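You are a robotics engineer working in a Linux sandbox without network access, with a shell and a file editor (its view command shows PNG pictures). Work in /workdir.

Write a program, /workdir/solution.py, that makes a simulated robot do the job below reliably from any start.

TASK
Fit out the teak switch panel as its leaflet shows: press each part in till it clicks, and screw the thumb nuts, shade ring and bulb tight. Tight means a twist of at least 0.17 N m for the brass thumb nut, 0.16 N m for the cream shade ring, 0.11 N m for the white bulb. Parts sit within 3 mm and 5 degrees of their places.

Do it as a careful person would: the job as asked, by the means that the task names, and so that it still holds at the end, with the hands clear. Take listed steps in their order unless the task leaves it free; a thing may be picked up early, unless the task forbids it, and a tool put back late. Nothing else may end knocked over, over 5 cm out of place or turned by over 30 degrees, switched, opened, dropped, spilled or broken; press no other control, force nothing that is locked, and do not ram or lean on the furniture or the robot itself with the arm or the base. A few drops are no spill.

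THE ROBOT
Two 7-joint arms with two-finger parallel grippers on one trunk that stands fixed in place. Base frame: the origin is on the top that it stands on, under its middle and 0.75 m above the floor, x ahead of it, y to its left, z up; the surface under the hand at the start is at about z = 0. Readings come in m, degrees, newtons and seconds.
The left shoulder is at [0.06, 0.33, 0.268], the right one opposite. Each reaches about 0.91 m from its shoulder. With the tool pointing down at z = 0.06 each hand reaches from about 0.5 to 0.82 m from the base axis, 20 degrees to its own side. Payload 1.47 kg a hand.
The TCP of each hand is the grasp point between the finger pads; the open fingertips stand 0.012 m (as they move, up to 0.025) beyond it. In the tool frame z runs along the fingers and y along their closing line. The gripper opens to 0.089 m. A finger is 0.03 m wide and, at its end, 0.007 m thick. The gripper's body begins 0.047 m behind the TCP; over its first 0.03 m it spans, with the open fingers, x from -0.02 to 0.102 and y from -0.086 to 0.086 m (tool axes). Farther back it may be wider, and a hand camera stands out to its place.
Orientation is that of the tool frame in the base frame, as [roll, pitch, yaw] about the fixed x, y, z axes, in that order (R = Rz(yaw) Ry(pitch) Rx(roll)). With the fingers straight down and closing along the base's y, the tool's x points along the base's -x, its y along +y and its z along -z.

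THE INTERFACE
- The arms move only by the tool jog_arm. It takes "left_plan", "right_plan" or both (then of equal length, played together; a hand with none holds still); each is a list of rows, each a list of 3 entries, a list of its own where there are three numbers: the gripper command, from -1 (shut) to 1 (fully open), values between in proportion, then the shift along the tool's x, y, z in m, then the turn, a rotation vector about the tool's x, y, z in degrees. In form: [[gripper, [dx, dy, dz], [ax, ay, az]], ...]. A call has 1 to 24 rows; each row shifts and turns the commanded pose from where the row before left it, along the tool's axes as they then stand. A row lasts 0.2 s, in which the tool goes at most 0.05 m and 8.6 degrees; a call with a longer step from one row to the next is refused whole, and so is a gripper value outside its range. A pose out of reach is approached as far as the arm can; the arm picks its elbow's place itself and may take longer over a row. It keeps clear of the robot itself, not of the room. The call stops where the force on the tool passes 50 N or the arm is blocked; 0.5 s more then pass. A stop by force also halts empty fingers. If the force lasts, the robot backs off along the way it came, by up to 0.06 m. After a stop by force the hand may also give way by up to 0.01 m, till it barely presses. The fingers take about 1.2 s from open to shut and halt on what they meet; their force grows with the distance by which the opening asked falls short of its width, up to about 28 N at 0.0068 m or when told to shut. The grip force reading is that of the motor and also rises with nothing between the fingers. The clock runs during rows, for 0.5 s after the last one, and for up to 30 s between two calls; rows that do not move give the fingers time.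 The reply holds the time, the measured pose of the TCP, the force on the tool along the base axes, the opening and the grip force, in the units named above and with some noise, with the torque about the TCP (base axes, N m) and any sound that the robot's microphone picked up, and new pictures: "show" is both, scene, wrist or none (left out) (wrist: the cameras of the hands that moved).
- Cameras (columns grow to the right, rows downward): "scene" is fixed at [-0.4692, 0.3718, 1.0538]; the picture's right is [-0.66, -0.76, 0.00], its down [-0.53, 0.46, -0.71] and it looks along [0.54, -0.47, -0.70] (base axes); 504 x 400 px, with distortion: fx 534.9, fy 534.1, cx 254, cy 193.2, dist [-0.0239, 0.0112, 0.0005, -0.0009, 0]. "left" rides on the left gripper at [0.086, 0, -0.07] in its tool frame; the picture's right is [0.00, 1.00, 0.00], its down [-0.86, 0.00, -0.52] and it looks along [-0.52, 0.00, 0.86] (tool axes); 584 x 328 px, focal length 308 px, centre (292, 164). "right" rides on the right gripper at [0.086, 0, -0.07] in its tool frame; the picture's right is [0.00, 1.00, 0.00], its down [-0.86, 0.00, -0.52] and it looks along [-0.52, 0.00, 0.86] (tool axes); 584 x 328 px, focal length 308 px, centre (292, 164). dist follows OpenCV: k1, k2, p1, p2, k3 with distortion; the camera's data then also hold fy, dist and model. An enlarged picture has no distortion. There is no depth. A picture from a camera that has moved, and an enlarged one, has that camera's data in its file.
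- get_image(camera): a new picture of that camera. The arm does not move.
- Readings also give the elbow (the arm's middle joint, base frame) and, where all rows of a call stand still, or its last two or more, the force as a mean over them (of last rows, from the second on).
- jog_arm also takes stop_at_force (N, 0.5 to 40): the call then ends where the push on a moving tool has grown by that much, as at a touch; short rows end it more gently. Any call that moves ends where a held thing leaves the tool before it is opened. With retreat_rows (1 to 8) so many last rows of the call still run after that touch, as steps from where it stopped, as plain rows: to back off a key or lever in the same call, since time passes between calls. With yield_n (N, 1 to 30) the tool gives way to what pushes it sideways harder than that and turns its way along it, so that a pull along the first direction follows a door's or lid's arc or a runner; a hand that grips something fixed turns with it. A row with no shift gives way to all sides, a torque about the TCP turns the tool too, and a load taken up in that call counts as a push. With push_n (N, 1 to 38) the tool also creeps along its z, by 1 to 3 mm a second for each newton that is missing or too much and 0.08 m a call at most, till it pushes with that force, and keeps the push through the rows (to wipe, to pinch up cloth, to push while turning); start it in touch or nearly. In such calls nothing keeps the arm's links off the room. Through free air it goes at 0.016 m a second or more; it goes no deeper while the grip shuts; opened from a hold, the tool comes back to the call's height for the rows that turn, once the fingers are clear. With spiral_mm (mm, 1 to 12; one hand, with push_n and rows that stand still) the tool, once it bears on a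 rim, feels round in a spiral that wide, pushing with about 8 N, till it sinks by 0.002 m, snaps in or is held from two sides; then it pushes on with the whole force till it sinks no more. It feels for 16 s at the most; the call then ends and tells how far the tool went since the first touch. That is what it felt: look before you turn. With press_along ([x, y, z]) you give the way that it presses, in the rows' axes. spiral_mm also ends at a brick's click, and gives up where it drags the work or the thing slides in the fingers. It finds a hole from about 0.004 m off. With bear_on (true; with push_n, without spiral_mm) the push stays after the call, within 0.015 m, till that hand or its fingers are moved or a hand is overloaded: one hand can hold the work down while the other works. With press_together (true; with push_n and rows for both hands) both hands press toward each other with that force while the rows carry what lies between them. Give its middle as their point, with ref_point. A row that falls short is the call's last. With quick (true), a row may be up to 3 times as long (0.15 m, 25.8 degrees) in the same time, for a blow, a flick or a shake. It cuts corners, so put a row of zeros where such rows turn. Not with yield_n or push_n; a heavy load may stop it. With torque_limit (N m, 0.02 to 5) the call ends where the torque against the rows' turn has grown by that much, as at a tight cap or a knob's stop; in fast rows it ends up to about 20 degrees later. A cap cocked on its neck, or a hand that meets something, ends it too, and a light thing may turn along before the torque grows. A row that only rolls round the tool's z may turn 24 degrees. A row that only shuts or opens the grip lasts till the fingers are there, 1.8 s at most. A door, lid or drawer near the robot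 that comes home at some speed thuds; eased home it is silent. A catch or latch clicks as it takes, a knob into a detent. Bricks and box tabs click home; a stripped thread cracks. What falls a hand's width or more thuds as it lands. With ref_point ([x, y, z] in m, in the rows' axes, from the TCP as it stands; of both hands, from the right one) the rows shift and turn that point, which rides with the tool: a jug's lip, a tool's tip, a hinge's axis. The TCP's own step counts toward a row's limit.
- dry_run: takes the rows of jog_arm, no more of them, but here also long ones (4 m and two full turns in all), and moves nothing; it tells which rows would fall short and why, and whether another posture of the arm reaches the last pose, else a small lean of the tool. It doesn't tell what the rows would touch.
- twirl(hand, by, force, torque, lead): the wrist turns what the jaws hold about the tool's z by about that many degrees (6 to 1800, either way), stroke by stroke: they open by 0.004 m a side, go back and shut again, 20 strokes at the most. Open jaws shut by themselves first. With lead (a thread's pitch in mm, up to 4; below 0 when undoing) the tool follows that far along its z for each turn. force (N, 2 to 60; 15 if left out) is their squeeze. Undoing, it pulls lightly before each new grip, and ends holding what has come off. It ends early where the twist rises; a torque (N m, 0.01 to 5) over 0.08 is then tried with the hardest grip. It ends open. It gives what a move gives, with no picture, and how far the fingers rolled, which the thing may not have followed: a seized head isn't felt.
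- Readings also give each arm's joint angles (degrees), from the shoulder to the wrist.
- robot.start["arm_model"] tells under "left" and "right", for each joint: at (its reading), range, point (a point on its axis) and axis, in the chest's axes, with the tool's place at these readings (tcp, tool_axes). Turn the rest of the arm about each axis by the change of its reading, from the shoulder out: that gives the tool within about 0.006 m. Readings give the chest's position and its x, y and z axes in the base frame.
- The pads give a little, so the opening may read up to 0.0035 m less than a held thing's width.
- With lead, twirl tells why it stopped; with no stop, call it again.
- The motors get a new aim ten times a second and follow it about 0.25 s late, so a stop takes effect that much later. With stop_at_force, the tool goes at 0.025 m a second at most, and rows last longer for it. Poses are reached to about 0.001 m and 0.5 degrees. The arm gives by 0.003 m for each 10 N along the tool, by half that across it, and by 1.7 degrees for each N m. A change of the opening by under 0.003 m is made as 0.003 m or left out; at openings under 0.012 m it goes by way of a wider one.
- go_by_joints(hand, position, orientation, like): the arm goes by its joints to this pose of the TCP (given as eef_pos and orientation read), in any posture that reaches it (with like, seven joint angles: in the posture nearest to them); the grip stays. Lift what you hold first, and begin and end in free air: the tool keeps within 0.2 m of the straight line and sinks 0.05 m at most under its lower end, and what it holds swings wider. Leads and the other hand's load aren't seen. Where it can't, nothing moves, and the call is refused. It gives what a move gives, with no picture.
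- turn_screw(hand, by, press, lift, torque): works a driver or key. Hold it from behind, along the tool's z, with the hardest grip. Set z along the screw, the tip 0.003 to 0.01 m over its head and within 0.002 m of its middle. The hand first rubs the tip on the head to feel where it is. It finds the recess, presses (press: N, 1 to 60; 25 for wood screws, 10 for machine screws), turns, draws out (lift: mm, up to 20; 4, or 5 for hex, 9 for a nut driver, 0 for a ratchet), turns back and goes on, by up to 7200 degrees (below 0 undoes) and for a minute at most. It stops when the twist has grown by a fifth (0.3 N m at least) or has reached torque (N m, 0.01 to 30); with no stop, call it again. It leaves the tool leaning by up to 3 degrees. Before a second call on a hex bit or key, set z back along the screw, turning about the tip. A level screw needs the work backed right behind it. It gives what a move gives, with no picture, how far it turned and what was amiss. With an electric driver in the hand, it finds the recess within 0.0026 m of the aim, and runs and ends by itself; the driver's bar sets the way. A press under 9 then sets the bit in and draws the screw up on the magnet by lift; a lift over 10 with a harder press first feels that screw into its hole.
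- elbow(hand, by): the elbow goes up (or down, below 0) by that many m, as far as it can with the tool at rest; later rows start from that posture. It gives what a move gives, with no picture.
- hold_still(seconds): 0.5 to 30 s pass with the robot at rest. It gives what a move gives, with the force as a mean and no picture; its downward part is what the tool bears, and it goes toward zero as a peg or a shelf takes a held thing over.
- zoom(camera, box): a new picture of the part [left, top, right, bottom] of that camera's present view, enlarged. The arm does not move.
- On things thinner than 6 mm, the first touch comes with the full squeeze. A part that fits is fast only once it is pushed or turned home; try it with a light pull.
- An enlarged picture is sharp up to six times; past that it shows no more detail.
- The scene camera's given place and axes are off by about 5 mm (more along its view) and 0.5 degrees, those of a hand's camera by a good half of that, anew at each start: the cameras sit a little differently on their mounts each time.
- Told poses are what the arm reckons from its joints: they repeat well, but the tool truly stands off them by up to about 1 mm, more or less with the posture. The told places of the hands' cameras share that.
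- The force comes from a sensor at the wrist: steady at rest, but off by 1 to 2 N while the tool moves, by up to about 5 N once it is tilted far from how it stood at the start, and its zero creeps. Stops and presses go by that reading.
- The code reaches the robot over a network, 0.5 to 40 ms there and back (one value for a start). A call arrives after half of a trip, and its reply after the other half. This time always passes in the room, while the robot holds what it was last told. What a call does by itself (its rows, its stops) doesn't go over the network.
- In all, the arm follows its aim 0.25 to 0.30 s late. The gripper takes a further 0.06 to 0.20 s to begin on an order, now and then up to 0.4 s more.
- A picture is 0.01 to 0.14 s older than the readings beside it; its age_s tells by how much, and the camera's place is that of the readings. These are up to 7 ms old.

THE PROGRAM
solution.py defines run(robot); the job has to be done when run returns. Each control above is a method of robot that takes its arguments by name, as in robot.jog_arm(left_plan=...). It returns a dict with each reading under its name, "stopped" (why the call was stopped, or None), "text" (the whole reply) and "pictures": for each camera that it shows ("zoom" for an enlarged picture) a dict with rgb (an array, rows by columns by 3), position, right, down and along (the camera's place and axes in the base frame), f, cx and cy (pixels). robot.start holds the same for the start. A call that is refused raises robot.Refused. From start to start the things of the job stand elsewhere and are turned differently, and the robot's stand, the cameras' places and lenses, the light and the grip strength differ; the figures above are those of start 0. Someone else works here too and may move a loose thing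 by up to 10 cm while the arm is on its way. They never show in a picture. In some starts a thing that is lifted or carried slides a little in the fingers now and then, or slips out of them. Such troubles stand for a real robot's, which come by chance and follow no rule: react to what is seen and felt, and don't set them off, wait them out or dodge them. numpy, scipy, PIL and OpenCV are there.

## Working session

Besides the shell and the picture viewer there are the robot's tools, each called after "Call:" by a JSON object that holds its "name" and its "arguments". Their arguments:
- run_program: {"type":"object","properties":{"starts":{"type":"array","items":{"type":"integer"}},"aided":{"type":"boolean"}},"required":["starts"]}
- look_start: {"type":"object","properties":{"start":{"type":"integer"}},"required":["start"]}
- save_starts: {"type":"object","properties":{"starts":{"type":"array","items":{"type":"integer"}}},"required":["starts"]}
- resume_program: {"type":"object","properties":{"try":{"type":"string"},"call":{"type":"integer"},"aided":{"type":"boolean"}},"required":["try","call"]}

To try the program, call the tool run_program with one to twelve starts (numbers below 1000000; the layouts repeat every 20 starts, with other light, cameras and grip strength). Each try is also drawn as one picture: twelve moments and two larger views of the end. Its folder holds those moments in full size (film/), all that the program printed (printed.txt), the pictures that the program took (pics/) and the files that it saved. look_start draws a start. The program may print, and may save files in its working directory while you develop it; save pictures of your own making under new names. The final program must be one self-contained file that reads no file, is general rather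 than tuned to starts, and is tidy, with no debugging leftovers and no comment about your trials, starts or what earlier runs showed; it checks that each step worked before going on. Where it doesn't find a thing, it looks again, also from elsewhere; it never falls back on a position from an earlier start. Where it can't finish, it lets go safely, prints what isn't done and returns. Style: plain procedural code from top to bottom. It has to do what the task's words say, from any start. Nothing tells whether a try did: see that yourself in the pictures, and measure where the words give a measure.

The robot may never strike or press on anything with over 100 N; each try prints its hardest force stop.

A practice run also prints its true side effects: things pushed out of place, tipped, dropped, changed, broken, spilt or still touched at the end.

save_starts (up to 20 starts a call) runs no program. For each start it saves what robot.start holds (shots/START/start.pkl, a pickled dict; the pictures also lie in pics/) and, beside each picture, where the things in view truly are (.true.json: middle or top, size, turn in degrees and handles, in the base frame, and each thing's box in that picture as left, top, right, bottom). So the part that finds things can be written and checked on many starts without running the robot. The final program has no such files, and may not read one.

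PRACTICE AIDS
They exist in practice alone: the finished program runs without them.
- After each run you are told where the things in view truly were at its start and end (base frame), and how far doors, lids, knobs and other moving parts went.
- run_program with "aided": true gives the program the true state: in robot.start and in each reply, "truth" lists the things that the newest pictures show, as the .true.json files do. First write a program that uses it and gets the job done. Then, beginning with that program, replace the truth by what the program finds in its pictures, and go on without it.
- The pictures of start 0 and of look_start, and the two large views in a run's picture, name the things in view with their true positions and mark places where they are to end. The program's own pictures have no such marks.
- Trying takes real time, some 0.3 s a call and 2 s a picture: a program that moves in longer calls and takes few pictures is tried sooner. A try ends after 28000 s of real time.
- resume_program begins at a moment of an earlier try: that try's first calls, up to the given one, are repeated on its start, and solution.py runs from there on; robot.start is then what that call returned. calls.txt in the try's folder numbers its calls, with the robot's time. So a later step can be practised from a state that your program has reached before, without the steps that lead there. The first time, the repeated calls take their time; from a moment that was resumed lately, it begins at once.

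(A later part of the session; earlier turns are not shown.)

```bash
cd /workdir/dev; cat j0.py
```

```text
from l0 import *

# ---------------------------------------------------------------- taking and leaving parts

COLUMN_BERTH = 0.08


def still_held():
    held = state["held"]
    return abs(finger_gap(held["hand"]) - held["width"] + 0.001) < 0.005


def pick_up(thing, plan):
    """Makes sure that a part still lies before the hand, grips it, draws it clear of the columns and lifts it."""
    hand, name = plan["hand"], thing["kind"]
    state["misses"] += 1
    view = snap(hand)
    others = [other for other in state["things"] if other is not thing and other["kind"] != "clutter"]
    seen = rated(name, thing["pose"], [view], [covered(view, others, 1)], (7, 5, 4, 3, 2, 1.5))
    moved, turned_by = np.linalg.norm(middle_of(seen) - middle_of(thing)), apart(seen["pose"], thing["pose"])[1]
    log("HOVER", name, f"sure {seen['sure']:.2f} share {seen['share']:.2f}", (middle_of(seen) - middle_of(thing)) * 1000, round(turned_by, 1))  # DEV
    if seen["sure"] < 0.2 or moved > 0.007 or (turned_by > 10 and KINDS[name]["turns"]):
        raise Setback(f"the {name} isn't as it was")
    thing["pose"] = seen["pose"]
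    tool = pick_pose(thing["pose"], plan)
    if not jog(hand, [tool @ shift(z=-0.032)], rest=0):
        raise Setback("the arm was stopped over a part")
    if not jog(hand, [tool], rest=0, stop_at_force=5):
        if apart(tool, tool_pose(hand))[0] > 0.003:
            jog(hand, [state["aim"][hand] @ shift(z=-0.05)])
            raise Setback(f"the fingers met something at the {name}")
        jog(hand, [raised(state["aim"][hand], 0.001)], rest=0)
    set_fingers(hand, 0)
    if abs(finger_gap(hand) - plan["width"] + 0.001) > 0.005:
        set_fingers(hand, max(plan["opening"], finger_gap(hand) + 0.006))
        rise(hand, 0.06)
        raise Setback(f"the fingers didn't get the {name}")
    forget([thing])
    state["misses"] = 0
    state["held"] = {"thing": thing, "hand": hand, "hold": plan["hold"], "width": plan["width"], "rolls": plan.get("rolls", [0])}
    for shoulder in SHOULDER.values():
        offsets = (carried(thing["pose"], skin(thing["shape"])) - shoulder)[:, :2]
        nearest = offsets[np.linalg.norm(offsets, axis=1).argmin()]
        if np.linalg.norm(nearest) < COLUMN_BERTH:
            jog(hand, [shift(*nearest * (COLUMN_BERTH / np.linalg.norm(nearest) - 1), 0.008) @ state["aim"][hand]], pace=0.008)
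    if not rise(hand, 0.05) or not still_held():
        raise Setback(f"the {name} didn't come up")


def let_go(pose):
    """Opens the fingers a little, leaves the part at this pose and draws back."""
    held = state["held"]
    set_fingers(held["hand"], held["width"] + 0.008)
    held["thing"].update(pose=pose, guesses=[held["thing"]])
    state["things"].append(held["thing"])
    state["held"] = None
    rise(held["hand"], 0.06)


def sight_held():
    """A view of the held part, after which its place between the fingers and the tool's own pose are known."""
    hand = state["held"]["hand"]
    view = snap(hand)
    if not still_held() or fit_held(view) < 0.2:
        raise Setback("the part isn't seen between the fingers")
    return view


def room_for(goal):
    """Whether the held part can be left at this pose, as it now sits in the fingers."""
    held = state["held"]
    tool = raised(goal @ held["hold"], 0.0015)
    return np.isfinite(crowding(held["hand"], tool, held["width"] + 0.008, held["width"], surroundings()))


def set_down(goal):
    held = state["held"]
    hand = held["hand"]
    reach(hand, raised(goal @ held["hold"], 0.035), [goal @ held["hold"]])
    sight_held()
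    if not room_for(goal):
        raise Setback("the part has slid too far to be set down there")
    tool = goal @ held["hold"]
    if not jog(hand, [raised(tool, 0.035), raised(tool, 0.012)], rest=0):
        raise Setback("the arm was stopped over the table")
    jog(hand, [raised(tool, -0.004)], pace=0.002, rest=0, stop_at_force=3)
    if tool_pose(hand)[2, 3] > tool[2, 3] + 0.006:
        raise Setback("something lies where the part was to go")
    let_go(goal)


def put_aside():
    """Sets the held part down wherever there is room; if there is none, lowers it till it rests and lets go."""
    held = state["held"]
    thing = dict(held["thing"], pose=tool_pose(held["hand"]) @ inverse(held["hold"]))
    plans = [dict(held, rolls=[0], goal=shift(*spot) @ turn("z", angle) @ landing, cost=cost + (slant(landing @ held["hold"]) / 30) ** 2)
             for spot, cost in free_spots(thing, middle_of(thing)) for landing in resting_poses(thing["kind"])
             for angle in range(0, 360, 30) if slant(landing @ held["hold"]) < 62]
    for plan in itertools.islice(cheapest_first(plans, *placing(surroundings())), 0, 40, 8):
        try:
            return set_down(plan["goal"])
        except Setback:
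            hold(held["hand"], 4)
            if not still_held():
                return note_loss()
            rise(held["hand"], 0.03)
    jog(held["hand"], [raised(tool_pose(held["hand"]), 0.005 - tool_pose(held["hand"])[2, 3])], pace=0.005, stop_at_force=3)
    let_go(tool_pose(held["hand"]) @ inverse(held["hold"]))


def note_loss():
    """Remembers that the held part fell, and about where to look for it."""
    held = state["held"]
    place = tool_pose(held["hand"])[:2, 3]
    held["thing"].update(pose=shift(*place) @ RESTS[held["thing"]["kind"]][0][0], guesses=[held["thing"]], sure=0.9)
    state["things"].append(held["thing"])
    state["held"] = None
    state["lost"].add(held["thing"]["kind"])


def recover():
    """After a setback: leaves the hand empty and in free air."""
    hand = state["busy"]
    if state["held"]:
        hold(hand, 6)
        if not still_held():
            note_loss()
    if tool_pose(hand)[2, 3] < 0.13:
        rise(hand, 0.04)
    if state["held"]:
        put_aside()


def fingertip_places(thing, axes, way):
    """Where shut fingertips that stand so can begin to slide a thing this way, on its top or behind it. Each place
    comes with a cost for the risk that the thing tips or slips off."""
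    points = carried(thing["pose"], thing["shape"]["points"])
    base = np.r_[middle_of(thing)[:2], points[:, 2].min()]
    points, fingers = points - base, carried(axes, gripper_points(0, 0)[0])
    height, foot = points[:, 2].max(), points[points[:, 2] < 0.0015]
    tip = fingers[fingers[:, 2] < fingers[:, 2].min() + MM].mean(0)
    fingers, on_top = fingers - tip, shift(*(base - tip + height * UP)) @ axes
    if not way.any():
        return [(on_top, True, 0)]
    lever, across = max((foot @ way).max(), MM), np.cross(UP, way)
    low = fingers[fingers[:, 2] < height - 0.003]
    front = low[low @ way > (low @ way).max() - 0.002]
    start = way * ((points @ way).min() - (low @ way).max() - 0.003) - across * (front @ across).mean() + 0.003 * UP
    places = [(shift(*(base - tip + start)) @ axes, False,
               1 + 4 * np.exp(-np.ptp(front @ across) / 0.01) + (front[:, 2].min() / lever) ** 2)]
    pads_touch = abs(axes[2, 1]) < 0.01
    return places + [(on_top, True, slant(axes) / 5 + 2 * (height / lever) ** 2)] * int(pads_touch)


def fingertip_plans(thing, steps):
    """Ways to slide a thing with shut fingertips by one of these steps, or with no step to press on it, best first."""
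    def room_among(obstacles):
        return remembering(lambda hand, tool: strain_at(hand, tool) + crowding(hand, raised(tool, 0.002), 0, 0, obstacles))

    room, room_later, plans = room_among(surroundings()), room_among(surroundings(thing)), []
    leans = [(0, 0), *itertools.product((10, 20, 30, 40, 50), range(0, 360, 45))]
    for way, same_way in itertools.groupby(steps, lambda step: tuple((step[0] / (np.linalg.norm(step[0]) or 1)).round(3))):
        same_way = list(same_way)
        for bearing, (tilt, roll) in itertools.product(range(0, 360, 30), leans):
            axes = turn("z", bearing) @ turn("y", tilt) @ turn("z", roll) @ turn("x", 180)
            plans += [{"hand": hand, "tool": tool, "on top": on_top, "step": step,
                       "cost": cost + risk + (tilt / 20) ** 2 + (hand != state["busy"])}
                      for tool, on_top, risk in fingertip_places(thing, axes, np.array(way))
                      for step, cost in same_way for hand in state["calibrated"]]
    return cheapest_first(plans, lambda plan: room(plan["hand"], plan["tool"]), lambda plan: max(
        room_later(plan["hand"], shift(*plan["step"] * share) @ plan["tool"]) for share in (0.5, 1)))


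def touch(thing, tried, steps=((np.zeros(3), 0),)):
    """Sets shut fingertips on the top of a thing, or behind it. Returns the plan by which they came."""
    plans = (plan for plan in fingertip_plans(thing, steps) if not tried_before(tried, plan["hand"], plan["tool"]))
    for plan in itertools.islice(plans, 16):
        hand, tool = plan["hand"], plan["tool"]
        tried.append((hand, tool))
        use(hand)
        set_fingers(hand, 0)
        work = [raised(tool, 0.008) @ shift(z=-0.05), raised(tool, 0.008), tool, shift(*plan["step"]) @ tool]
        if attainable(hand, *work) and travel(hand, work[0], work[1:]):
            jog(hand, [work[1], raised(tool, -0.004 * plan["on top"])], pace=0.004, rest=0, stop_at_force=4)
            if above(hand, tool) < 0.005:
                return plan
            rise(hand, 0.05)
    raise Setback(f"no fingertip gets to the {thing['kind']}")


def drag_steps(thing):
    """Steps by which a thing can slide to where it has more room, each with the cost of taking it up from there."""
    others = [{"shape": shape, "pose": pose} for shape, pose in surroundings(thing)]
    others = [other for other in others if gap_between(thing, other, 0.15) < 0.15]
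    reaches = np.array([0.03 if other["shape"]["high"][2] > 0.1 else 0.01 for other in others])
    choices = grasps(thing["kind"], thing["pose"], thing["pose"], HANDS, GENTLE)
    now, steps = np.array([gap_between(thing, other, 0.15) for other in others]), []
    for angle in range(0, 360, 30 if thing["kind"] in PARTS else 15):
        for length in (0.01, 0.016, 0.022, 0.03, 0.045, 0.06, 0.08, 0.1):
            step = turn("z", angle)[:3, 0] * length
            moved = dict(thing, pose=shift(*step) @ thing["pose"])
            later = np.array([gap_between(moved, other, 0.15) for other in others])
            if np.any(later < np.minimum(now - 0.0005, 0.005)) or (step[0] < 0 and middle_of(moved)[0] < 0.05):
                break
            gain = np.sum(reaches * (np.exp(-now / reaches) - np.exp(-later / reaches))) - 0.02 * length
            if gain > 0 or length > 0.04:
                pick = next(cheapest_first(choices, *picking(moved["pose"], surroundings(thing))), None)
                steps += [(step, (1.5 * pick["cost"] if pick else 25) - 200 * gain)] if pick or gain > 0 else []
    return steps


def drag_clear(thing, tried):
    """Slides a thing away from what hems it in."""
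    state["misses"] = 0
    plan = touch(thing, tried, drag_steps(thing))
    hand, end = plan["hand"], shift(*plan["step"]) @ state["aim"][plan["hand"]]
    log("DRAG", thing["kind"], hand, plan["step"], round(slant(plan["tool"])), plan["on top"])  # DEV
    if plan["on top"]:
        push(hand, 6, 3)
        jog(hand, [end], pace=0.005, push_n=6, press_along=(-tool_pose(hand)[2, :3]).tolist())
        state["aim"][hand] = tool_pose(hand)
    else:
        jog(hand, [end], pace=0.005, stop_at_force=6)
        jog(hand, [shift(*plan["step"] * -0.004 / np.linalg.norm(plan["step"])) @ state["aim"][hand]])
    rise(hand, 0.04)
    thing["pose"] = shift(*plan["step"]) @ thing["pose"]


# ---------------------------------------------------------------- fitting parts to the board

WIDE_SEARCH = (8, 6, 5, 4, 3, 2, 1.5, 1)


def find_board_again():
    board = the("board")
    before = board["pose"]
    view = view_of(middle_of(board), 0.33)
    fits = []
    for pose in guesses_at("board", view, view["centre"], 130):
        if apart(pose, before)[1] < 60:
            move_board(pose)
            fits.append((fit_board(view, (4, 3, 2, 1.5, 1, 1)), board["pose"]))
    share, pose = max(fits, key=lambda fit: fit[0], default=(0, before))
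    move_board(pose if share > 0.3 else before)
    if share <= 0.3:
        raise Setback("the board isn't to be seen")


def line_up(seat):
    """Brings the held part just over its seat, by what the hand's camera shows of both. Returns the tool's pose home."""
    held = state["held"]
    hand, entry = held["hand"], KINDS[held["thing"]["kind"]]["entry"] * MM
    near = False
    for _ in range(6):
        home = the("board")["pose"] @ seat @ held["hold"]
        if not near:
            reach(hand, raised(home, entry + 0.03), [home @ turn("z", roll) for roll in held["rolls"]])
        view = sight_held()
        near = fit_board(view, WIDE_SEARCH) > 0.3
        if not near:
            find_board_again()
            continue
        home = the("board")["pose"] @ seat @ held["hold"]
        off_axis = np.linalg.norm(held["hold"][:2, 3]) > 0.003 or slant(home) > 4
        if not room_for(the("board")["pose"] @ seat) or (off_axis and len(held["rolls"]) > 1):
            raise Setback("the part has slid too far for its seat")
        over = raised(home, entry + 0.007)
        distance, angle = apart(over, view["tool"])
        log("LINE", (over[:3, 3] - view["tool"][:3, 3]) * 1000, round(angle, 2))  # DEV
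        if distance < 0.002 and angle < 1.5:
            return home
        level = raised(over, max(0, view["tool"][2, 3] - over[2, 3]))
        if not in_reach(hand, [level, home]) or not jog(hand, [level, over], pace=0.012):
            raise Setback("the arm can't get to the seat")
    raise Setback("the part can't be lined up")


def above(hand, home):
    return tool_pose(hand)[2, 3] - home[2, 3]


def lower(home, rim, force):
    """Lowers the held part till it bears; on the rim, it feels round for the way in. Tells whether it is past the rim."""
    hand = state["held"]["hand"]
    jog(hand, [raised(home, above(hand, home)), raised(home, -0.002)], pace=0.003, rest=0, stop_at_force=force / 2 + 1)
    for _ in range(5):
        before = above(hand, home)
        push(hand, force)
        if above(hand, home) <= rim or before - above(hand, home) < 0.0025:
            break
    log("LOW", (tool_pose(hand)[:3, 3] - home[:3, 3]) * 1000)  # DEV
    if above(hand, home) > rim:
        push(hand, force, 10, spiral_mm=3)
        log("SPIRAL", (tool_pose(hand)[:3, 3] - home[:3, 3]) * 1000)  # DEV
    return above(hand, home) <= rim


def height_seen(thing):
    """How far a part stands above its seat, as the busy hand's camera sees it; None if it isn't seen there."""
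    view = snap(state["busy"])
    forget([thing])
    fit_board(view, (6, 4, 3, 2, 1.5, 1))
    thing["pose"] = the("board")["pose"] @ thing["seat"]
    fits = [fit_shape(thing["shape"], raised(thing["pose"], height * MM), [view], (0.3, 0.3, 3, 0, 0, 0), surroundings()[3:])
            for height in (0, 3, 6, 10)]
    state["things"].append(thing)
< truncated lines 307-342 >
...ome, 0.003, 10):
        return None
    corners = carried(sight_held()["tool"] @ inverse(held["hold"]), held["thing"]["shape"]["points"])
    log("LAID", (corners[:, 2].max() - seat[2, 3] - held["thing"]["shape"]["high"][2]) * 1000)  # DEV
    if corners[:, 2].max() > seat[2, 3] + held["thing"]["shape"]["high"][2] + 0.005:
        return None
    return leave_seated(seat, True)


def screw_tight(hand, name, home):
    """Turns the part between the fingers stroke by stroke, from where the tool stands down to home. Tells whether the
    twist rose to what was asked."""
    pitch, torque, squeeze, length = KINDS[name]["thread"]
    height = min(above(hand, home), length * MM)
    for _ in range(int((length / pitch + 3) * 360 / STROKE)):
        reply = call("twirl", hand=hand, by=STROKE, force=squeeze, torque=torque, lead=pitch)
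        state["aim"][hand], state["grip"][hand] = tool_pose(hand), grip_command(finger_gap(hand))
        if reply["stopped"]:
            log("SCREWED", (tool_pose(hand)[:3, 3] - home[:3, 3]) * 1000, reply["stopped"])  # DEV
            return "torque asked for" in reply["stopped"]
        height = max(0, height - pitch * MM * STROKE / 360)
        if not jog(hand, [raised(home, height)]):
            break
    return False


def screw_on(seat, home):
    """Screws the held part on. Returns it once it is on its thread; if it isn't, it is still held."""
    hand, name = state["held"]["hand"], state["held"]["thing"]["kind"]
    if not lower(home, (KINDS[name]["thread"][3] + 3) * MM, 6):
        return None
    foot = tool_pose(hand) @ inverse(state["held"]["hold"])
    tight = screw_tight(hand, name, shift(*foot[:2, 3], home[2, 3]) @ turn("z", heading(home[:, 0])) @ turn("x", 180))
    thing = leave_seated(seat, False)
    thing["fast"] = (height_seen(thing) or 0) < 0.003 and tight
    return thing


def install(seat):
    """Puts the held part on its seat. Tells whether it is fast there."""
    held = state["held"]
    kind = KINDS[held["thing"]["kind"]]
    method = screw_on if "thread" in kind else lay_on if "deck" in kind else press_in
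    for _ in range(3):
        if method(seat, line_up(seat)):
            return held["thing"]["fast"]
        rise(held["hand"], 0.03)
    raise Setback(f"the {held['thing']['kind']} doesn't go in")


def press_home(thing, tried):
    """Presses on a seated part with the fingertips."""
    clicks = state["clicks"]
    plan = touch(thing, tried)
    hand = plan["hand"]
    for force in (20, 28, 36):
        if state["clicks"] == clicks:
            push(hand, force, 8)
    log("TOP", above(hand, plan["tool"]) * 1000, state["clicks"] - clicks)  # DEV
    rise(hand, 0.06)
    set_fingers(hand, WIDEST)
    return state["clicks"] > clicks


def screw_home(thing, tried):
    """Takes a seated part between the fingers again and screws it on."""
    name, seat = thing["kind"], thing["pose"]
    for plan in itertools.islice(cheapest_first(seat_grasps(name, seat, seat), *placing(surroundings(thing))), 30):
        hand, home = plan["hand"], plan["goal"] @ plan["hold"]
        if not tried_before(tried, hand, home):
            tried.append((hand, home))
            use(hand)
            set_fingers(hand, plan["width"] + 0.012)
            reach(hand, raised(home, 0.05), [home, home @ turn("z", STROKE)])
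            height = height_seen(thing)
            home = thing["pose"] @ inverse(seat) @ home
            down = height is not None and jog(hand, [raised(home, 0.05), raised(home, max(0, height))], stop_at_force=5)
            tight = down and screw_tight(hand, name, home)
            rise(hand, 0.06)
            return tight
    raise Setback(f"no hand gets at the {name}")


def make_fast(thing, tried):
    """Another go at a part that is on its seat but not fast. If it isn't seen there, it counts as loose again."""
    done = (screw_home if "thread" in KINDS[thing["kind"]] else press_home)(thing, tried)
    height = height_seen(thing)
    if height is None and not done:
        del thing["seat"]
        state["lost"].add(thing["kind"])
    thing["fast"] = done and (height or 0) < 0.003
    return thing["fast"]


# ---------------------------------------------------------------- the job


def nearness(thing):
    """How likely it is, by where a thing lies, that it belongs to this job and not to other work further along."""
    x, y, _ = middle_of(thing) - middle_of(the("board"))
    return np.exp(-(np.hypot(x, y) / 0.8) ** 4 - (max(y, 0) / 0.6) ** 8)


def promise(thing, name):
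    """How likely a thing that was seen is a part of this kind."""
    alike = KINDS[thing["kind"]]["colour"] == KINDS[name]["colour"]
    return nearness(thing) * max([guess["sure"] for guess in thing["guesses"] if guess["kind"] == name], default=0.1 * alike)


def locate_strip():
    strip = the("cover strip")
    views = [look_at(middle_of(strip), 0.3)] if strip else []
    for wider in (False, True):
        if strip and strip["sure"]:
            return strip
        forget([strip])
        strip = find_flat("cover strip", survey_views() if wider else views)
        state["things"] += [strip] if strip else []
    if not strip:
        raise Setback("the cover strip isn't to be seen")
    return strip


def locate(name):
    """A loose part of this kind, just seen from near. Where it isn't as last seen, the search grows wider."""
    if name == "cover strip":
        return locate_strip()
    for search in range(2):
        if search:
            state["lost"].add(name)
            take_stock(survey_views(), work_zone())
        tried = []
        for _ in range(4):
            likely = [thing for thing in loose_parts() if promise(thing, name) > 0.05
                      and all(np.linalg.norm(middle_of(thing) - place) > 0.015 for place in tried)]
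            if not likely:
                break
            tried.append(middle_of(max(likely, key=lambda thing: promise(thing, name))))
            look_at(tried[-1])
            there = [thing for thing in loose_parts() if np.linalg.norm(middle_of(thing) - tried[-1]) < 0.07]
            log("LOOK", name, tried[-1], [(t["kind"], round(float(t["sure"]), 2), round(float(t["pose"][2, 2]), 1), np.round((middle_of(t) - tried[-1]) * 1000).tolist(), [(g["kind"], round(float(g["sure"]), 2)) for g in t["guesses"] if g["kind"] != t["kind"]][:1]) for t in there])  # DEV
            found = [thing for thing in there if thing["kind"] == name and promise(thing, name) > 0.3]
            if found:
                return max(found, key=lambda thing: thing["sure"] - 3 * np.linalg.norm(middle_of(thing) - tried[-1]))
            look_at(tried[-1], 0.36)
    remote = [thing for thing in loose_parts() if thing["kind"] == name and thing["sure"] > 0.53]
    if not remote:
        raise Setback(f"no {name} is to be seen")
    return max(remote, key=lambda thing: promise(thing, name))


def wanted_parts():
    """The loose things that are likeliest to be the parts still missing on the board; others are left alone."""
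    wanted = []
    for name in PARTS:
        missing = sum(kind == name for step in STEPS for kind, _ in step)
        missing -= sum(thing["kind"] == name and "seat" in thing for thing in state["things"])
        wanted += sorted((thing for thing in loose_parts() if thing["kind"] == name),
                         key=lambda thing: -promise(thing, name))[:missing]
    return wanted


def tried_before(tried, hand, tool):
    return any(hand == other_one and apart(tool, other)[0] < 0.006 and apart(tool, other)[1] < 8 for other_one, other in tried)


def untried(plans, thing, tried):
    """Those plans that don't take or leave the part much as one that was tried before."""
    return (plan for plan in plans if not tried_before(tried, plan["hand"], pick_pose(thing["pose"], plan))
            and not tried_before(tried, plan["hand"], plan["goal"] @ plan["hold"]))


def approach(plans, thing, tried):
    """Takes the open hand to a part by the first of these plans that the robot reckons it can go through with. Returns
    that plan; None if there is none, or if the fingers keep missing, as at a part that leans on something."""
    for plan in itertools.islice(untried(plans, thing, tried), 16 if state["misses"] < 2 else 0):
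        hand, tool, later = plan["hand"], pick_pose(thing["pose"], plan), plan["goal"] @ plan["hold"]
        use(hand)
        if abs(finger_gap(hand) - plan["opening"]) > 0.004:
            set_fingers(hand, plan["opening"])
        state["grip"][hand] = grip_command(plan["opening"])
        onward = attainable(hand, raised(later, 0.05), *(later @ turn("z", roll) for roll in plan.get("rolls", [0])))
        tried.append((hand, tool if onward else later))
        log("REHEARSED", hand, round(plan["cost"], 1), onward)  # DEV
        if onward and attainable(hand, tool) and travel(hand, tool @ shift(z=-BACK), [tool, raised(tool, 0.03)]):
            return plan
    return None


def slide_board(seat, tried):
    """Takes the board by its lamp holder and slides it a little, so that a hand can work upright at a seat."""
    board = the("board")
    step = min((upright_step(hand, seat) for hand in state["calibrated"]), key=np.linalg.norm)
    plans = [dict(grasp, goal=shift(*step) @ board["pose"])
             for grasp in grasps("board", board["pose"], board["pose"], state["calibrated"], GENTLE)]
    plan = approach(cheapest_first(plans, *picking(board["pose"], surroundings()), *placing(trunk())), board, tried)
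    if not plan or np.linalg.norm(step) > 0.04 or fit_board(snap(plan["hand"]), WIDE_SEARCH) <= 0.3:
        raise Setback("the board can't be brought within reach")
    hand, tool = plan["hand"], board["pose"] @ plan["hold"]
    log("SLIDE", hand, step, round(slant(tool)))  # DEV
    if jog(hand, [tool @ shift(z=-0.032)], rest=0) and jog(hand, [tool], stop_at_force=5):
        set_fingers(hand, 0)
        jog(hand, [shift(*step) @ tool], pace=0.004, stop_at_force=15)
        set_fingers(hand, plan["opening"])
        move_board(shift(*(tool_pose(hand) - tool)[:2, 3]) @ board["pose"])
    rise(hand, 0.07)
    if fit_board(snap(hand), WIDE_SEARCH) <= 0.3:
        find_board_again()


def move_away(thing, tried, instead=None):
    """Takes a part that is in the way to a free spot. If it can't be gripped, it is dragged, or another thing instead."""
    look_at(middle_of(thing))
    thing = min(loose_parts(), key=lambda other: np.linalg.norm(middle_of(other) - middle_of(thing)), default=None)
    if not any(thing is other for other in wanted_parts()):
        raise Setback("what was in the way isn't there now")
    plan = approach(ferry_plans(thing, None, free_spots(thing, middle_of(thing))), thing, tried)
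    if not plan:
        return drag_clear(instead or thing, tried)
    log_plan("AWAY", thing, plan)  # DEV
    pick_up(thing, plan)
    set_down(plan["goal"])


def in_the_way(thing, seat, spots, others, tried):
    """The one among other parts that keeps the hand from a plan that would else be good; None if there is none."""
    plans = itertools.chain(direct_plans(thing, seat, STEEP, others), ferry_plans(thing, seat, spots, others))
    plan = next(untried(plans, thing, tried), None)
    if not plan:
        return None
    points = np.vstack([carried(tool, hand_points(plan["opening"]))
                        for tool in (pick_pose(thing["pose"], plan), plan["goal"] @ plan["hold"])])
    rooms = [clearance(points, [(other["shape"], other["pose"])], 0.1) for other in others]
    return others[np.argmin(rooms)] if min(rooms, default=1) < 0.004 else None


def work_on(name, place, tried):
    """Makes the next move toward fitting a part: clears its way, shifts it to where it can be held well, or fits it.
    Tells whether it is now fitted."""
    board = the("board")["pose"]
    seat = board @ shift(*np.array(place) * MM)
    if "thread" in KINDS[name] and not screwing_hands(seat, 0.011):
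        slide_board(seat, tried)
        return False
    for thing in state["things"]:
        if thing["kind"] == name and "seat" in thing and np.allclose(thing["seat"][:3, 3], np.array(place) * MM):
            return make_fast(thing, tried)
    thing = locate(name)
    others = [other for other in wanted_parts() if other is not thing]
    for other in others:
        on_strip = name == "cover strip" and gap_between(other, thing) < 0.003
        if on_strip or gap_between(other, dict(thing, pose=raised(seat, 0.015))) < 0.002:
            move_away(other, tried, thing if on_strip else None)
            return False
    spots = free_spots(thing, seat[:3, 3]) if name in PARTS else []
    plan = (approach(direct_plans(thing, seat, GENTLE), thing, tried) or approach(ferry_plans(thing, seat, spots), thing, tried)
            or approach(direct_plans(thing, seat, STEEP), thing, tried))
    if not plan:
        hindrance = in_the_way(thing, seat, spots, others, tried)
        if hindrance:
            move_away(hindrance, tried)
            return False
        plan = approach(ferry_plans(thing, None, spots), thing, tried)
    if not plan:
        drag_clear(thing, tried)
        tried.clear()
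        return False
    log_plan("PLAN", thing, plan)  # DEV
    pick_up(thing, plan)
    tried.append((plan["hand"], plan["goal"] @ plan["hold"]))
    if plan["seating"]:
        return install(inverse(board) @ plan["goal"])
    set_down(plan["goal"])
    return False


def fit_part(name, place):
    """Fits one part, beginning afresh after each setback. Tells whether it sits."""
    tried = []
    for _ in range(14):
        try:
            if work_on(name, place, tried):
                state["lost"] = {thing["kind"] for thing in wanted_parts() if lies_over(the("board"), middle_of(thing))}
                return True
        except (Setback, state["robot"].Refused) as trouble:
            print(f"{name}: {trouble}")
            log("SETBACK", name, trouble)  # DEV
            recover()
    return False


def run(robot):
    state.update(robot=robot, reading=robot.start)
    for hand in HANDS:
        state["aim"][hand], state["grip"][hand] = tool_pose(hand), 1.0
        state["mount"][hand] = state["told mount"][hand] = inverse(tool_pose(hand)) @ told_camera(robot.start["pictures"][hand])
    undone = [part for step in STEPS for part in step]
    try:
        survey()
        log_things()  # DEV
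        for step in STEPS:
            for part in step:
                log("=====", part, round(state["reading"]["clock"]), round(time.process_time()))  # DEV
                if fit_part(*part):
                    undone.remove(part)
            if any(part in undone for part in step):
                break
    except (Setback, robot.Refused) as trouble:
        print("Stopped:", trouble)
    finally:  # DEV
        dump()  # DEV
    for hand in HANDS:
        try:
            park(hand)
        except (Setback, robot.Refused):
            rise(hand, 0.1)
    print("Not done: " + ", ".join(name for name, _ in undone) if undone else "All parts are fitted.")
```

```bash
cd /workdir/dev; cat d0.py k1.py x5.py
```

```text
from v0 import *

# ---------------------------------------------------------------- finding things

PAD = 170
COARSE_HEIGHT = 0.38


def coloured(view, colour):
    if colour not in view:
        view[colour] = (cv2.inRange(view["tints"], *COLOURS[colour]) > 0) & view["open"]
    return view[colour]


def coarse_maps(view, colour):
    """Nine maps (0 to 100, with a blank rim) at the scale of a picture from COARSE_HEIGHT: how clear an edge is across
    each of eight directions, and where the colour lies. Returns them with the factor by which the view was shrunk."""
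    factor = min(1.0, view["camera"][2, 3] * 308 / view["f"] / COARSE_HEIGHT)

    def shrunk(layer):
        return cv2.resize(layer.astype(np.float32), None, fx=factor, fy=factor, interpolation=cv2.INTER_AREA)

    def rimmed(layer):
        return np.pad(100 * cv2.GaussianBlur(np.where(shrunk(view["open"]) > 0.9, layer, 0.3), (0, 0), 1), PAD,
                      constant_values=30).astype(np.int16)

    if "edges" not in view:
        dx, dy = (cv2.Sobel(shrunk(view["tones"]), cv2.CV_32F, *order) / 8 for order in ((1, 0), (0, 1)))
        slopes = [np.sum((dx * np.cos(a) + dy * np.sin(a)) ** 2, 2) for a in np.arange(8) * np.pi / 8]
        view["edges"] = [rimmed(slopes[k] / (slopes[k] + 2 * slopes[k - 4] + 36)) for k in range(8)]
    if ("coarse", colour) not in view:
        view["coarse", colour] = rimmed(shrunk(coloured(view, colour)))
    return view["edges"] + [view["coarse", colour]], factor


def slide_shape(kind, pose, view, span):
    """Slides a shape by up to span pixels to where edges and colour match best. Returns the match and the pose."""
    shape = kind["shape"]
    maps, factor = coarse_maps(view, kind["colour"])
    middle = carried(pose, shape["middle"])
    size = shape["radius"] * scale_at(view, middle)
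    points, directions = seen_edges(shape, pose, view, spacing=max(3 / factor, size / 8))
    if len(points) < 8:
        return 0.0, pose
    pixels, across = edge_pixels(view, pose, points[:200], directions[:200])
    ways = np.round(np.arctan2(across[:, 1], across[:, 0]) / (np.pi / 8)).astype(int) % 8
    inner = pixels[::3] + 0.15 * (pixels_of(view, middle) - pixels[::3])
    spots = np.round((np.vstack([pixels, inner]) + 0.5) * factor - 0.5).astype(int) + PAD
    span = int(span * factor)
    stride = 1 + span // 40
    total = sum(maps[way][v - span:v + span + 1:stride, u - span:u + span + 1:stride]
                for way, (u, v) in zip([*ways, *[8] * len(inner)], spots))
    row, column = np.unravel_index(total.argmax(), total.shape)
    place = places_of(view, pixels_of(view, middle) + (np.array([column, row]) * stride - span) / factor, middle[2])
    return total.max() / len(spots) / 100, shift(*(place - middle)) @ pose


def scale_at(view, place):
    """Pixels to a metre at this place."""
    return view["f"] / max(carried(inverse(view["camera"]), place)[2], 0.01)


def shows(view, thing, margin=0):
    pixel = pixels_of(view, middle_of(thing))
    return in_picture(view, pixel, margin) and view["open"][int(pixel[1]), int(pixel[0])]


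def is_deck(thing):
    """Whether parts may lie on this thing; on the board they are looked for only once one has gone astray."""
    return "deck" in KINDS.get(thing["kind"], {}) and ("seat" not in thing or bool(state["lost"]))


def lies_over(thing, place):
    return np.all(np.abs(carried(inverse(thing["pose"]), place)[:2]) < thing["shape"]["high"][:2])


def covered(view, things, margin):
    """Which pixels show the robot or these things; of a thing to stand on, only its holes and what rises from it."""
    mask = np.zeros(view["open"].shape, np.uint8)
    for thing in things:
        shape = thing["shape"]
        if is_deck(thing):
            holes = {"bodies": [{"points": outline} for outline in shape["marks"]]}
            mask |= grown(silhouette(view, shape, thing["pose"]), 6) & coloured(view, KINDS[thing["kind"]]["colour"])
            mask |= grown(silhouette(view, holes, thing["pose"]), 2) & coloured(view, "dark")
            shape = {"bodies": shape["bodies"][1:]}
        mask |= silhouette(view, shape, thing["pose"])
    return grown(mask, margin) | ~view["open"]


def likeness(thing, views, taken):
    """How well a thing's colour fills its outline in the views and stays within it (0 to 1)."""
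    kind = KINDS[thing["kind"]]
    counts = np.zeros(6)
    for view, hidden in zip(views, taken):
        outline = silhouette(view, thing["shape"], thing["pose"])
        left, top, width, height = cv2.boundingRect(outline)
        box = np.s_[max(top - 6, 0):top + height + 6, max(left - 6, 0):left + width + 6]
        outline, free, own = outline[box], ~hidden[box], coloured(view, kind["colour"])[box]
        inner, rim = grown(outline, -1) & free, grown(outline, 5) & ~grown(outline, 1) & free
        counts += [np.count_nonzero(mask) for mask in (inner, inner & own, rim, rim & own,
                   inner & coloured(view, "blue")[box], inner & ~own & coloured(view, "table")[box])]
    inner, filled, rim, spilt, blue, bare = counts
    dotted = thing["kind"] == "fuse carrier" and thing["pose"][2, 2] > 0.9
    dots = 1 if (blue > 0.015 * inner) == dotted else 0.6
    solid = kind.get("solid", 0.8)
    gaps = 1 - min(1, 2.5 * bare / (inner + 1)) * (solid > 0.65)
    return min(1, filled / (inner + 1) / solid) * (1 - spilt / (rim + 1)) * gaps * dots


def deck_under(place):
    """The height of what there is to stand on at this place."""
    return max((thing["pose"][2, 3] + KINDS[thing["kind"]]["deck"] * MM
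                for thing in state["things"] if is_deck(thing) and lies_over(thing, place)), default=0.0)


def guesses_at(name, view, pixel, span):
    """The best matching poses of a kind of thing near a pixel, a few for each way it can lie."""
    shape = KINDS[name]["shape"]
    found = []
    for rest, headings in RESTS[name]:
        height = carried(rest, shape["middle"])[2]
        deck = 0 if "deck" in KINDS[name] else deck_under(places_of(view, pixel, height + 0.01))
        spot = shift(*places_of(view, pixel, height + deck)[:2], deck)
        slid = sorted((slide_shape(KINDS[name], spot @ turn("z", angle) @ rest, view, span) for angle in headings),
                      key=lambda guess: -guess[0])
        found += slid[:2 if found else 4]
    best = max(match for match, _ in found)
    return [pose for match, pose in found if match > max(0.25, 0.75 * best)]


def rated(name, pose, views, taken, reaches=(3, 2, 1.5, 1)):
    """A thing of this kind fitted to the views from this pose on, with how sure that is."""
    kind = KINDS[name]
    thing = {"kind": name, "shape": kind["shape"], "pose": pose}
    thing["pose"], share, _ = fit_shape(kind["shape"], pose, views, (6, 6, 0, 0, 0, 8), reaches=reaches)
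    thing["share"] = share  # DEV
    usual = abs(pose[2, 2] - RESTS[name][0][0][2, 2]) < 0.3 and abs(pose[2, 0]) < 0.5
    thing["sure"] = share * likeness(thing, views, taken) * (1 if usual else 0.85)
    return thing


def blurred(mask, pixels):
    size = 2 * int(1.2 * pixels) + 1
    return cv2.blur(cv2.blur(mask.astype(np.float32), (size, size)), (size, size))


def summit(heights):
    """The pixel with the greatest value, and that value."""
    _, most, _, pixel = cv2.minMaxLoc(heights)
    return np.array(pixel, float), most


def disc(view, pixel, radius):
    return cv2.circle(np.zeros(view["open"].shape, np.uint8), (int(pixel[0]), int(pixel[1])), int(radius), 1, -1) > 0


def find_flat(name, views):
    """The board, the rack or the strip, from views that look straight down; None if it isn't there."""
    kind = KINDS[name]
    found = []
    for view in views:
        own = [other for other in views if other["hand"] == view["hand"]]
        radius = kind["shape"]["radius"] * view["f"] / view["camera"][2, 3]
        mass = blurred(coloured(view, kind["colour"]), 0.45 * radius)
        for _ in range(2):
            pixel, most = summit(mass)
            mass[disc(view, pixel, 1.2 * radius)] = 0
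            pixel = np.clip(pixel, view["centre"] - [150, 20], view["centre"] + [150, 20])
            for pose in guesses_at(name, view, pixel, 150)[:2] if most > 0.3 * kind["solid"] else []:
                found.append(rated(name, pose, own, [~other["open"] for other in own]))
    best = max(found, key=lambda thing: thing["sure"], default=None)
    return best if best and best["sure"] > 0.35 else None


def identify(pixel, views, taken):
    """What part lies round a pixel of the first view, with the other likely guesses; None if it is like no part."""
    view = views[0]
    scale = scale_at(view, places_of(view, pixel, 0.02))
    guesses = []
    for name in PARTS:
        kind = KINDS[name]
        radius = kind["shape"]["radius"] * scale
        mass = blurred(coloured(view, kind["colour"]) & ~taken[0], 0.45 * radius)
        peak, most = summit(mass * disc(view, pixel, 0.8 * radius))
        for pose in guesses_at(name, view, peak, int(0.9 * radius)) if most > 0.3 * kind.get("solid", 1) else []:
            guess = rated(name, pose, views, taken)
            possible = name in state["lost"] or not lies_over(the("board"), middle_of(guess))
            if possible and silhouette(view, kind["shape"], guess["pose"])[disc(view, pixel, 3)].any():
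                guesses.append(guess)
    guesses.sort(key=lambda guess: -guess["sure"])
    if not guesses or guesses[0]["sure"] < 0.25:
        return None
    return dict(guesses[0], guesses=[guess for guess in guesses if guess["sure"] > 0.6 * guesses[0]["sure"]])


def find_parts(views, zone):
    """Adds to the known things the parts that these views from above show in a zone of the table's cells."""
    taken = [covered(view, state["things"], 3) for view in views]
    left, merits = [], []
    for view, hidden in zip(views, taken):
        rows, columns = np.indices(hidden.shape)
        places = places_of(view, np.dstack([columns, rows]), 0.0)
        cells = (places[..., 1::-1] - CELLS[0, 0, 1::-1]) / CELL
        inside = cv2.remap(zone.astype(np.uint8), cells.astype(np.float32), None, cv2.INTER_NEAREST) > 0
        left.append(np.any([coloured(view, KINDS[name]["colour"]) for name in PARTS], 0) & inside & ~hidden)
        room = cv2.distanceTransform(np.pad(view["open"], 1).astype(np.uint8), cv2.DIST_L2, 3)[1:-1, 1:-1]
        steep = view["camera"][2, 3] / np.linalg.norm(places - view["camera"][:3, 3], axis=2)
        merits.append((np.minimum(room + 10, 45) * steep).astype(np.float32))
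    for _ in range(120):
        masses = [blurred(mask, 0.005 * view["f"] / view["camera"][2, 3]) for view, mask in zip(views, left)]
        peaks = [summit(np.where(mass > 0.5, mass * merit, 0)) for mass, merit in zip(masses, merits)]
        first = int(np.argmax([most for _, most in peaks]))
        pixel, most = peaks[first]
        if most == 0:
            break
        place = places_of(views[first], pixel, 0.015)
        own = [first] + [k for k, view in enumerate(views) if k != first and view["hand"] == views[first]["hand"]
                         and in_picture(view, pixels_of(view, place))]
        thing = identify(pixel, [views[k] for k in own], [taken[k] for k in own])
        log("SPOT", place, thing and (thing["kind"], round(thing["sure"], 2)))  # DEV
        if thing and all(np.linalg.norm(middle_of(thing) - middle_of(other)) > 0.017 for other in loose_parts()):
            state["things"].append(thing)
        for k, view in enumerate(views):
            left[k] &= ~disc(view, pixels_of(view, place), 0.012 * scale_at(view, place))
            if thing:
                outline = silhouette(view, thing["shape"], thing["pose"])
                left[k] &= ~grown(outline, 4)
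                taken[k] |= grown(outline, 1)


# ---------------------------------------------------------------- a map of the table

CELL = 0.003
CELLS = np.stack(np.meshgrid(np.arange(-0.03, 0.66, CELL), np.arange(-1.1, 0.8, CELL), [0.0], indexing="ij"), -1)[:, :, 0]


def from_above(view, mask):
    """A mask of a view, laid on the cells of the table's plane."""
    return cv2.remap(mask.astype(np.uint8), pixels_of(view, CELLS).astype(np.float32), None, cv2.INTER_NEAREST) > 0


def seen_as(colour, views):
    return np.any([from_above(view, coloured(view, colour)) for view in views], 0)


def patches(mask, least):
    """The cell places of each connected patch of at least that area (m2)."""
    _, labels = cv2.connectedComponents(mask.astype(np.uint8))
    return [CELLS[labels == k] for k in np.flatnonzero(np.bincount(labels.ravel()) * CELL ** 2 > least) if k > 0]


def clutter(points, name):
    return {"kind": name, "shape": make_shape([points]), "pose": np.eye(4)}


def table_top(bare):
    """The cells that belong to the table: it ends to the right where no more wood is seen."""
    wooden = np.convolve(bare.mean(0) > 0.2, np.ones(25), "same") > 24.5
    return np.broadcast_to(np.arange(len(wooden)) >= wooden.argmax() - 12, bare.shape)


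def find_stands(sheets):
    """The leaflets on their sloping stands: wide white patches that rise from the far side of the table."""
    stands = []
    for places in patches(grown(grown(sheets & (CELLS[..., 0] > 0.35), 2), -2), 0.006):
        rows, counts = np.unique(places[:, 0], return_counts=True)
        front = rows[np.argmax(counts > 0.5 * np.percentile(counts, 70))] - CELL
        low, high = places[places[:, 0] > front + 0.12, 1].min(initial=9), places[places[:, 0] > front + 0.12, 1].max(initial=-9)
        if high - low > 0.03:
            stands.append(clutter(np.array([[front + x, y, z] for y in (low, high)
                                            for x, z in ((0, 0), (0, 0.01), (0.145, 0.26), (0.25, 0))]), "stand"))
    return stands


def footprint(thing):
    """The table's cells under a thing."""
    corners = (carried(thing["pose"], thing["shape"]["points"])[:, 1::-1] - CELLS[0, 0, 1::-1]) / CELL
    return cv2.fillConvexPoly(np.zeros(CELLS.shape[:2], np.uint8), cv2.convexHull(corners.round().astype(np.int32)), 1) > 0


def near_cells(place, radius):
    return np.linalg.norm(CELLS[..., :2] - place[:2], axis=2) < radius


def free_spots(thing, towards):
    """Places on bare table, well apart, where a part could be set down, each with a cost."""
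    free = state["bare"] & state["top"] & (CELLS[..., 0] > 0.1) & (CELLS[..., 0] < 0.56)
    free = grown(grown(free, 1), -1)
    for other in state["things"]:
        free &= ~footprint(other) if other is not thing else True
    room = cv2.distanceTransform(np.pad(free, 1).astype(np.uint8), cv2.DIST_L2, 3)[1:-1, 1:-1] * CELL
    room -= thing["shape"]["radius"]
    awkward = np.min([np.abs(np.linalg.norm(CELLS[..., :2] - SHOULDER[hand][:2], axis=2) - 0.36) for hand in HANDS], 0)
    cost = 3 * np.exp(-room / 0.025) + (awkward / 0.15) ** 2 + 2 * np.linalg.norm(CELLS[..., :2] - towards[:2], axis=2)
    cost[(room < 0.008) | near_cells(middle_of(thing), 0.03)] = np.inf
    spots = []
    while len(spots) < 12 and np.isfinite(cost.min()):
        cell = np.unravel_index(cost.argmin(), cost.shape)
        spots.append((CELLS[cell], cost[cell]))
        cost[near_cells(CELLS[cell], 0.08)] = np.inf
    return spots
from r0 import *

# ---------------------------------------------------------------- the arm's postures

JOINT_RANGE = np.array([[-172, 172], [-115, 116], [-172, 172], [5, 180.7], [-172, 172], [-5, 175], [-170, 170]])
UPPER_ARM = np.array([0.0525, 0.0, 0.293])
FOREARM = np.array([-0.0775, 0.0, 0.3425])
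WRIST = np.array([-0.076, 0.0, 0.247])
JOINT_SENSE = {"left": np.array([-1, 1, -1, 1, -1, 1, -1]), "right": np.ones(7)}


def turns(axis, degrees):
    return Rotation.from_euler(axis, np.reshape(degrees, (-1, 1)), degrees=True).as_matrix()


def posture_of(hand, joints):
    """Where the elbow and the wrist lie and how the tool stands at these joint angles."""
    angles = joints * JOINT_SENSE[hand]
    elbow = shift(*SHOULDER[hand]) @ turn("z", angles[0]) @ turn("y", angles[1]) @ turn("z", angles[2]) @ shift(*UPPER_ARM)
    wrist = elbow @ turn("y", angles[3]) @ shift(*FOREARM) @ turn("z", angles[4]) @ turn("y", angles[5])
    tool = wrist @ shift(*WRIST) @ turn("z", angles[6] + 180)
    return {"joints": joints, "tool": tool, "elbow": elbow[:3, 3], "wrist": wrist[:3, 3]}


def easiest_posture(hand, tool, like=None):
    """The elbow-up posture of least strain for a tool pose, near another posture if one is given; None out of reach."""
    shoulder = SHOULDER[hand]
    roll = np.arange(-168.0, 169, 3)
    wrist_axes = tool[:3, :3] @ turns("z", -roll - 180)
    line = tool[:3, 3] - wrist_axes @ WRIST - shoulder
    span = np.linalg.norm(line, axis=1)
    line /= span[:, None]
    upper, fore = np.linalg.norm(UPPER_ARM), np.linalg.norm(FOREARM)
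    crook = np.arctan2(UPPER_ARM[0], UPPER_ARM[2]) - np.arctan2(FOREARM[0], FOREARM[2])
    bend = np.arccos(np.clip((span ** 2 - upper ** 2 - fore ** 2) / (2 * upper * fore), -1, 1)) + crook
    inner = UPPER_ARM + turns("y", np.degrees(bend)) @ FOREARM
    lean = np.arctan2(inner[:, 0], inner[:, 2])
    along = np.sum(wrist_axes[:, :, 1] * line, 1)
    side = wrist_axes[:, :, 1] - along[:, None] * line
    size = np.linalg.norm(side, axis=1) + 1e-9
    side /= size[:, None]
    cosine = -along / size / np.tan(bend - lean)
    best = None
    for way in (1, -1):
        sine = way * np.sqrt(np.clip(1 - cosine ** 2, 0, 1))
        normal = side * np.clip(cosine, -1, 1)[:, None] + np.cross(line, side) * sine[:, None]
        arm = np.stack([normal, np.cross(line, normal), line], 2) @ turns("y", -np.degrees(lean))
        rest = (arm @ turns("y", np.degrees(bend))).transpose(0, 2, 1) @ wrist_axes
        flip = np.where(arm[:, 2, 0] < 0, 1, -1)
        joints = np.degrees([np.arctan2(flip * arm[:, 1, 2], flip * arm[:, 0, 2]),
                             flip * np.arccos(np.clip(arm[:, 2, 2], -1, 1)),
                             np.arctan2(flip * arm[:, 2, 1], -flip * arm[:, 2, 0]), bend,
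                             np.arctan2(-rest[:, 0, 1], rest[:, 1, 1]), np.arctan2(-rest[:, 2, 0], rest[:, 2, 2]),
                             np.radians(roll)]).T
        room = np.minimum(joints - JOINT_RANGE[:, 0], JOINT_RANGE[:, 1] - joints)
        strain = (joints[:, 2] / 50) ** 2 + (joints[:, 4] / 100) ** 2
        strain += np.sum(np.exp(-room / [9, 9, 9, 4, 9, 9, 20]), 1)
        strain += np.exp((span - upper - fore) / 0.015) * 2
        if like:
            strain += np.sum(((joints * JOINT_SENSE[hand] - like["joints"]) / 40) ** 2, 1)
        strain[(room.min(1) < 0) | (np.abs(cosine) > 1) | (span > upper + fore - 0.002)] = np.inf
        k = strain.argmin()
        if np.isfinite(strain[k]) and (best is None or strain[k] < best["strain"]):
            best = {"joints": joints[k] * JOINT_SENSE[hand], "strain": strain[k], "tool": tool,
                    "elbow": shoulder + arm[k] @ UPPER_ARM, "wrist": shoulder + line[k] * span[k]}
    return best


def forearm(posture):
    return np.linspace(posture["wrist"], posture["elbow"], 5)
import pickle,time
np.set_printoptions(precision=3,suppress=True,linewidth=200,legacy='1.25')
LOG=open('log.txt','w')
def log(*a): print(*a,file=LOG,flush=True)
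def trace(control,a):
    r=state['reading']
    h=a.get('hand') or ('left' if 'left_plan' in a else 'right')
    extra=[l[:330] for l in r['text'].split('\n') if not l.startswith(('left_','right_','chest','clock','stops so')) and 'joints allow' not in l and 'force on the tool changed' not in l]
    f=lambda v,n=1:' '.join(f'{x:.{n}f}' for x in v)
    opt={k:v for k,v in a.items() if k not in('hand','left_plan','right_plan','position','orientation','like','press_along')}
    log(f"  t{r['clock']:.0f}",control[:3],h[0],f(np.array(r[h+'_eef_pos'])*1000),'|',f(r[h+'_orientation']),'F',f(r[h+'_wrist_force']),'T',f(r[h+'_wrist_torque'],2),'g',r[h+'_finger_gap'],r[h+'_grasp_force'],'q',f(r[h+'_joint angles'],0),opt or '','STOP' if r['stopped'] else '',extra or '')
SHOTS=[]
def brief(t): return {k:(v if k!='shape' else v['points'] if t['kind'] not in KINDS else None) for k,v in t.items() if k!='guesses'}
def keep_shot(reply,view):
    held=state['held']; picture=dict(reply['pictures']['zoom'],truth=reply.get('truth'))
    if not SHOTS: log('KEYS',list(reply))
    SHOTS.append(dict({k:v for k,v in picture.items() if k!='rgb'},hand=view['hand'],tool=view['tool'],gap=finger_gap(view['hand']),mount=dict(state['mount']),tint=dict(state['table tint']),lost=list(state['lost']),
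        things=[brief(t) for t in state['things']],held=held and dict(held,thing=brief(held['thing'])),clock=state['reading']['clock']))
    log('SHOT',len(SHOTS)-1)
    if len(SHOTS)%10==0: dump()
def dump(): pickle.dump((SHOTS,{k:state.get(k) for k in('bare','top','calibrated','told mount')}),open('shots.pkl','wb'))
def log_plan(tag,th,p): log(tag,th['kind'],p['hand'],f"seat {p['seating']} c{p['cost']:.1f} w{p['width']*1000:.0f} o{p['opening']*1000:.0f} s{slant(pick_pose(th['pose'],p)):.0f}/{slant(p['goal']@p['hold']):.0f} a{p['askew']}",middle_of(th),p['goal'][:3,3])
def log_things():
    for t in state['things']: log('THING',t['kind'],middle_of(t),round(t['pose'][2,2],1),round(t.get('sure',0),2),(t['shape']['high']-t['shape']['low']) if t['kind'] not in KINDS else '')
```

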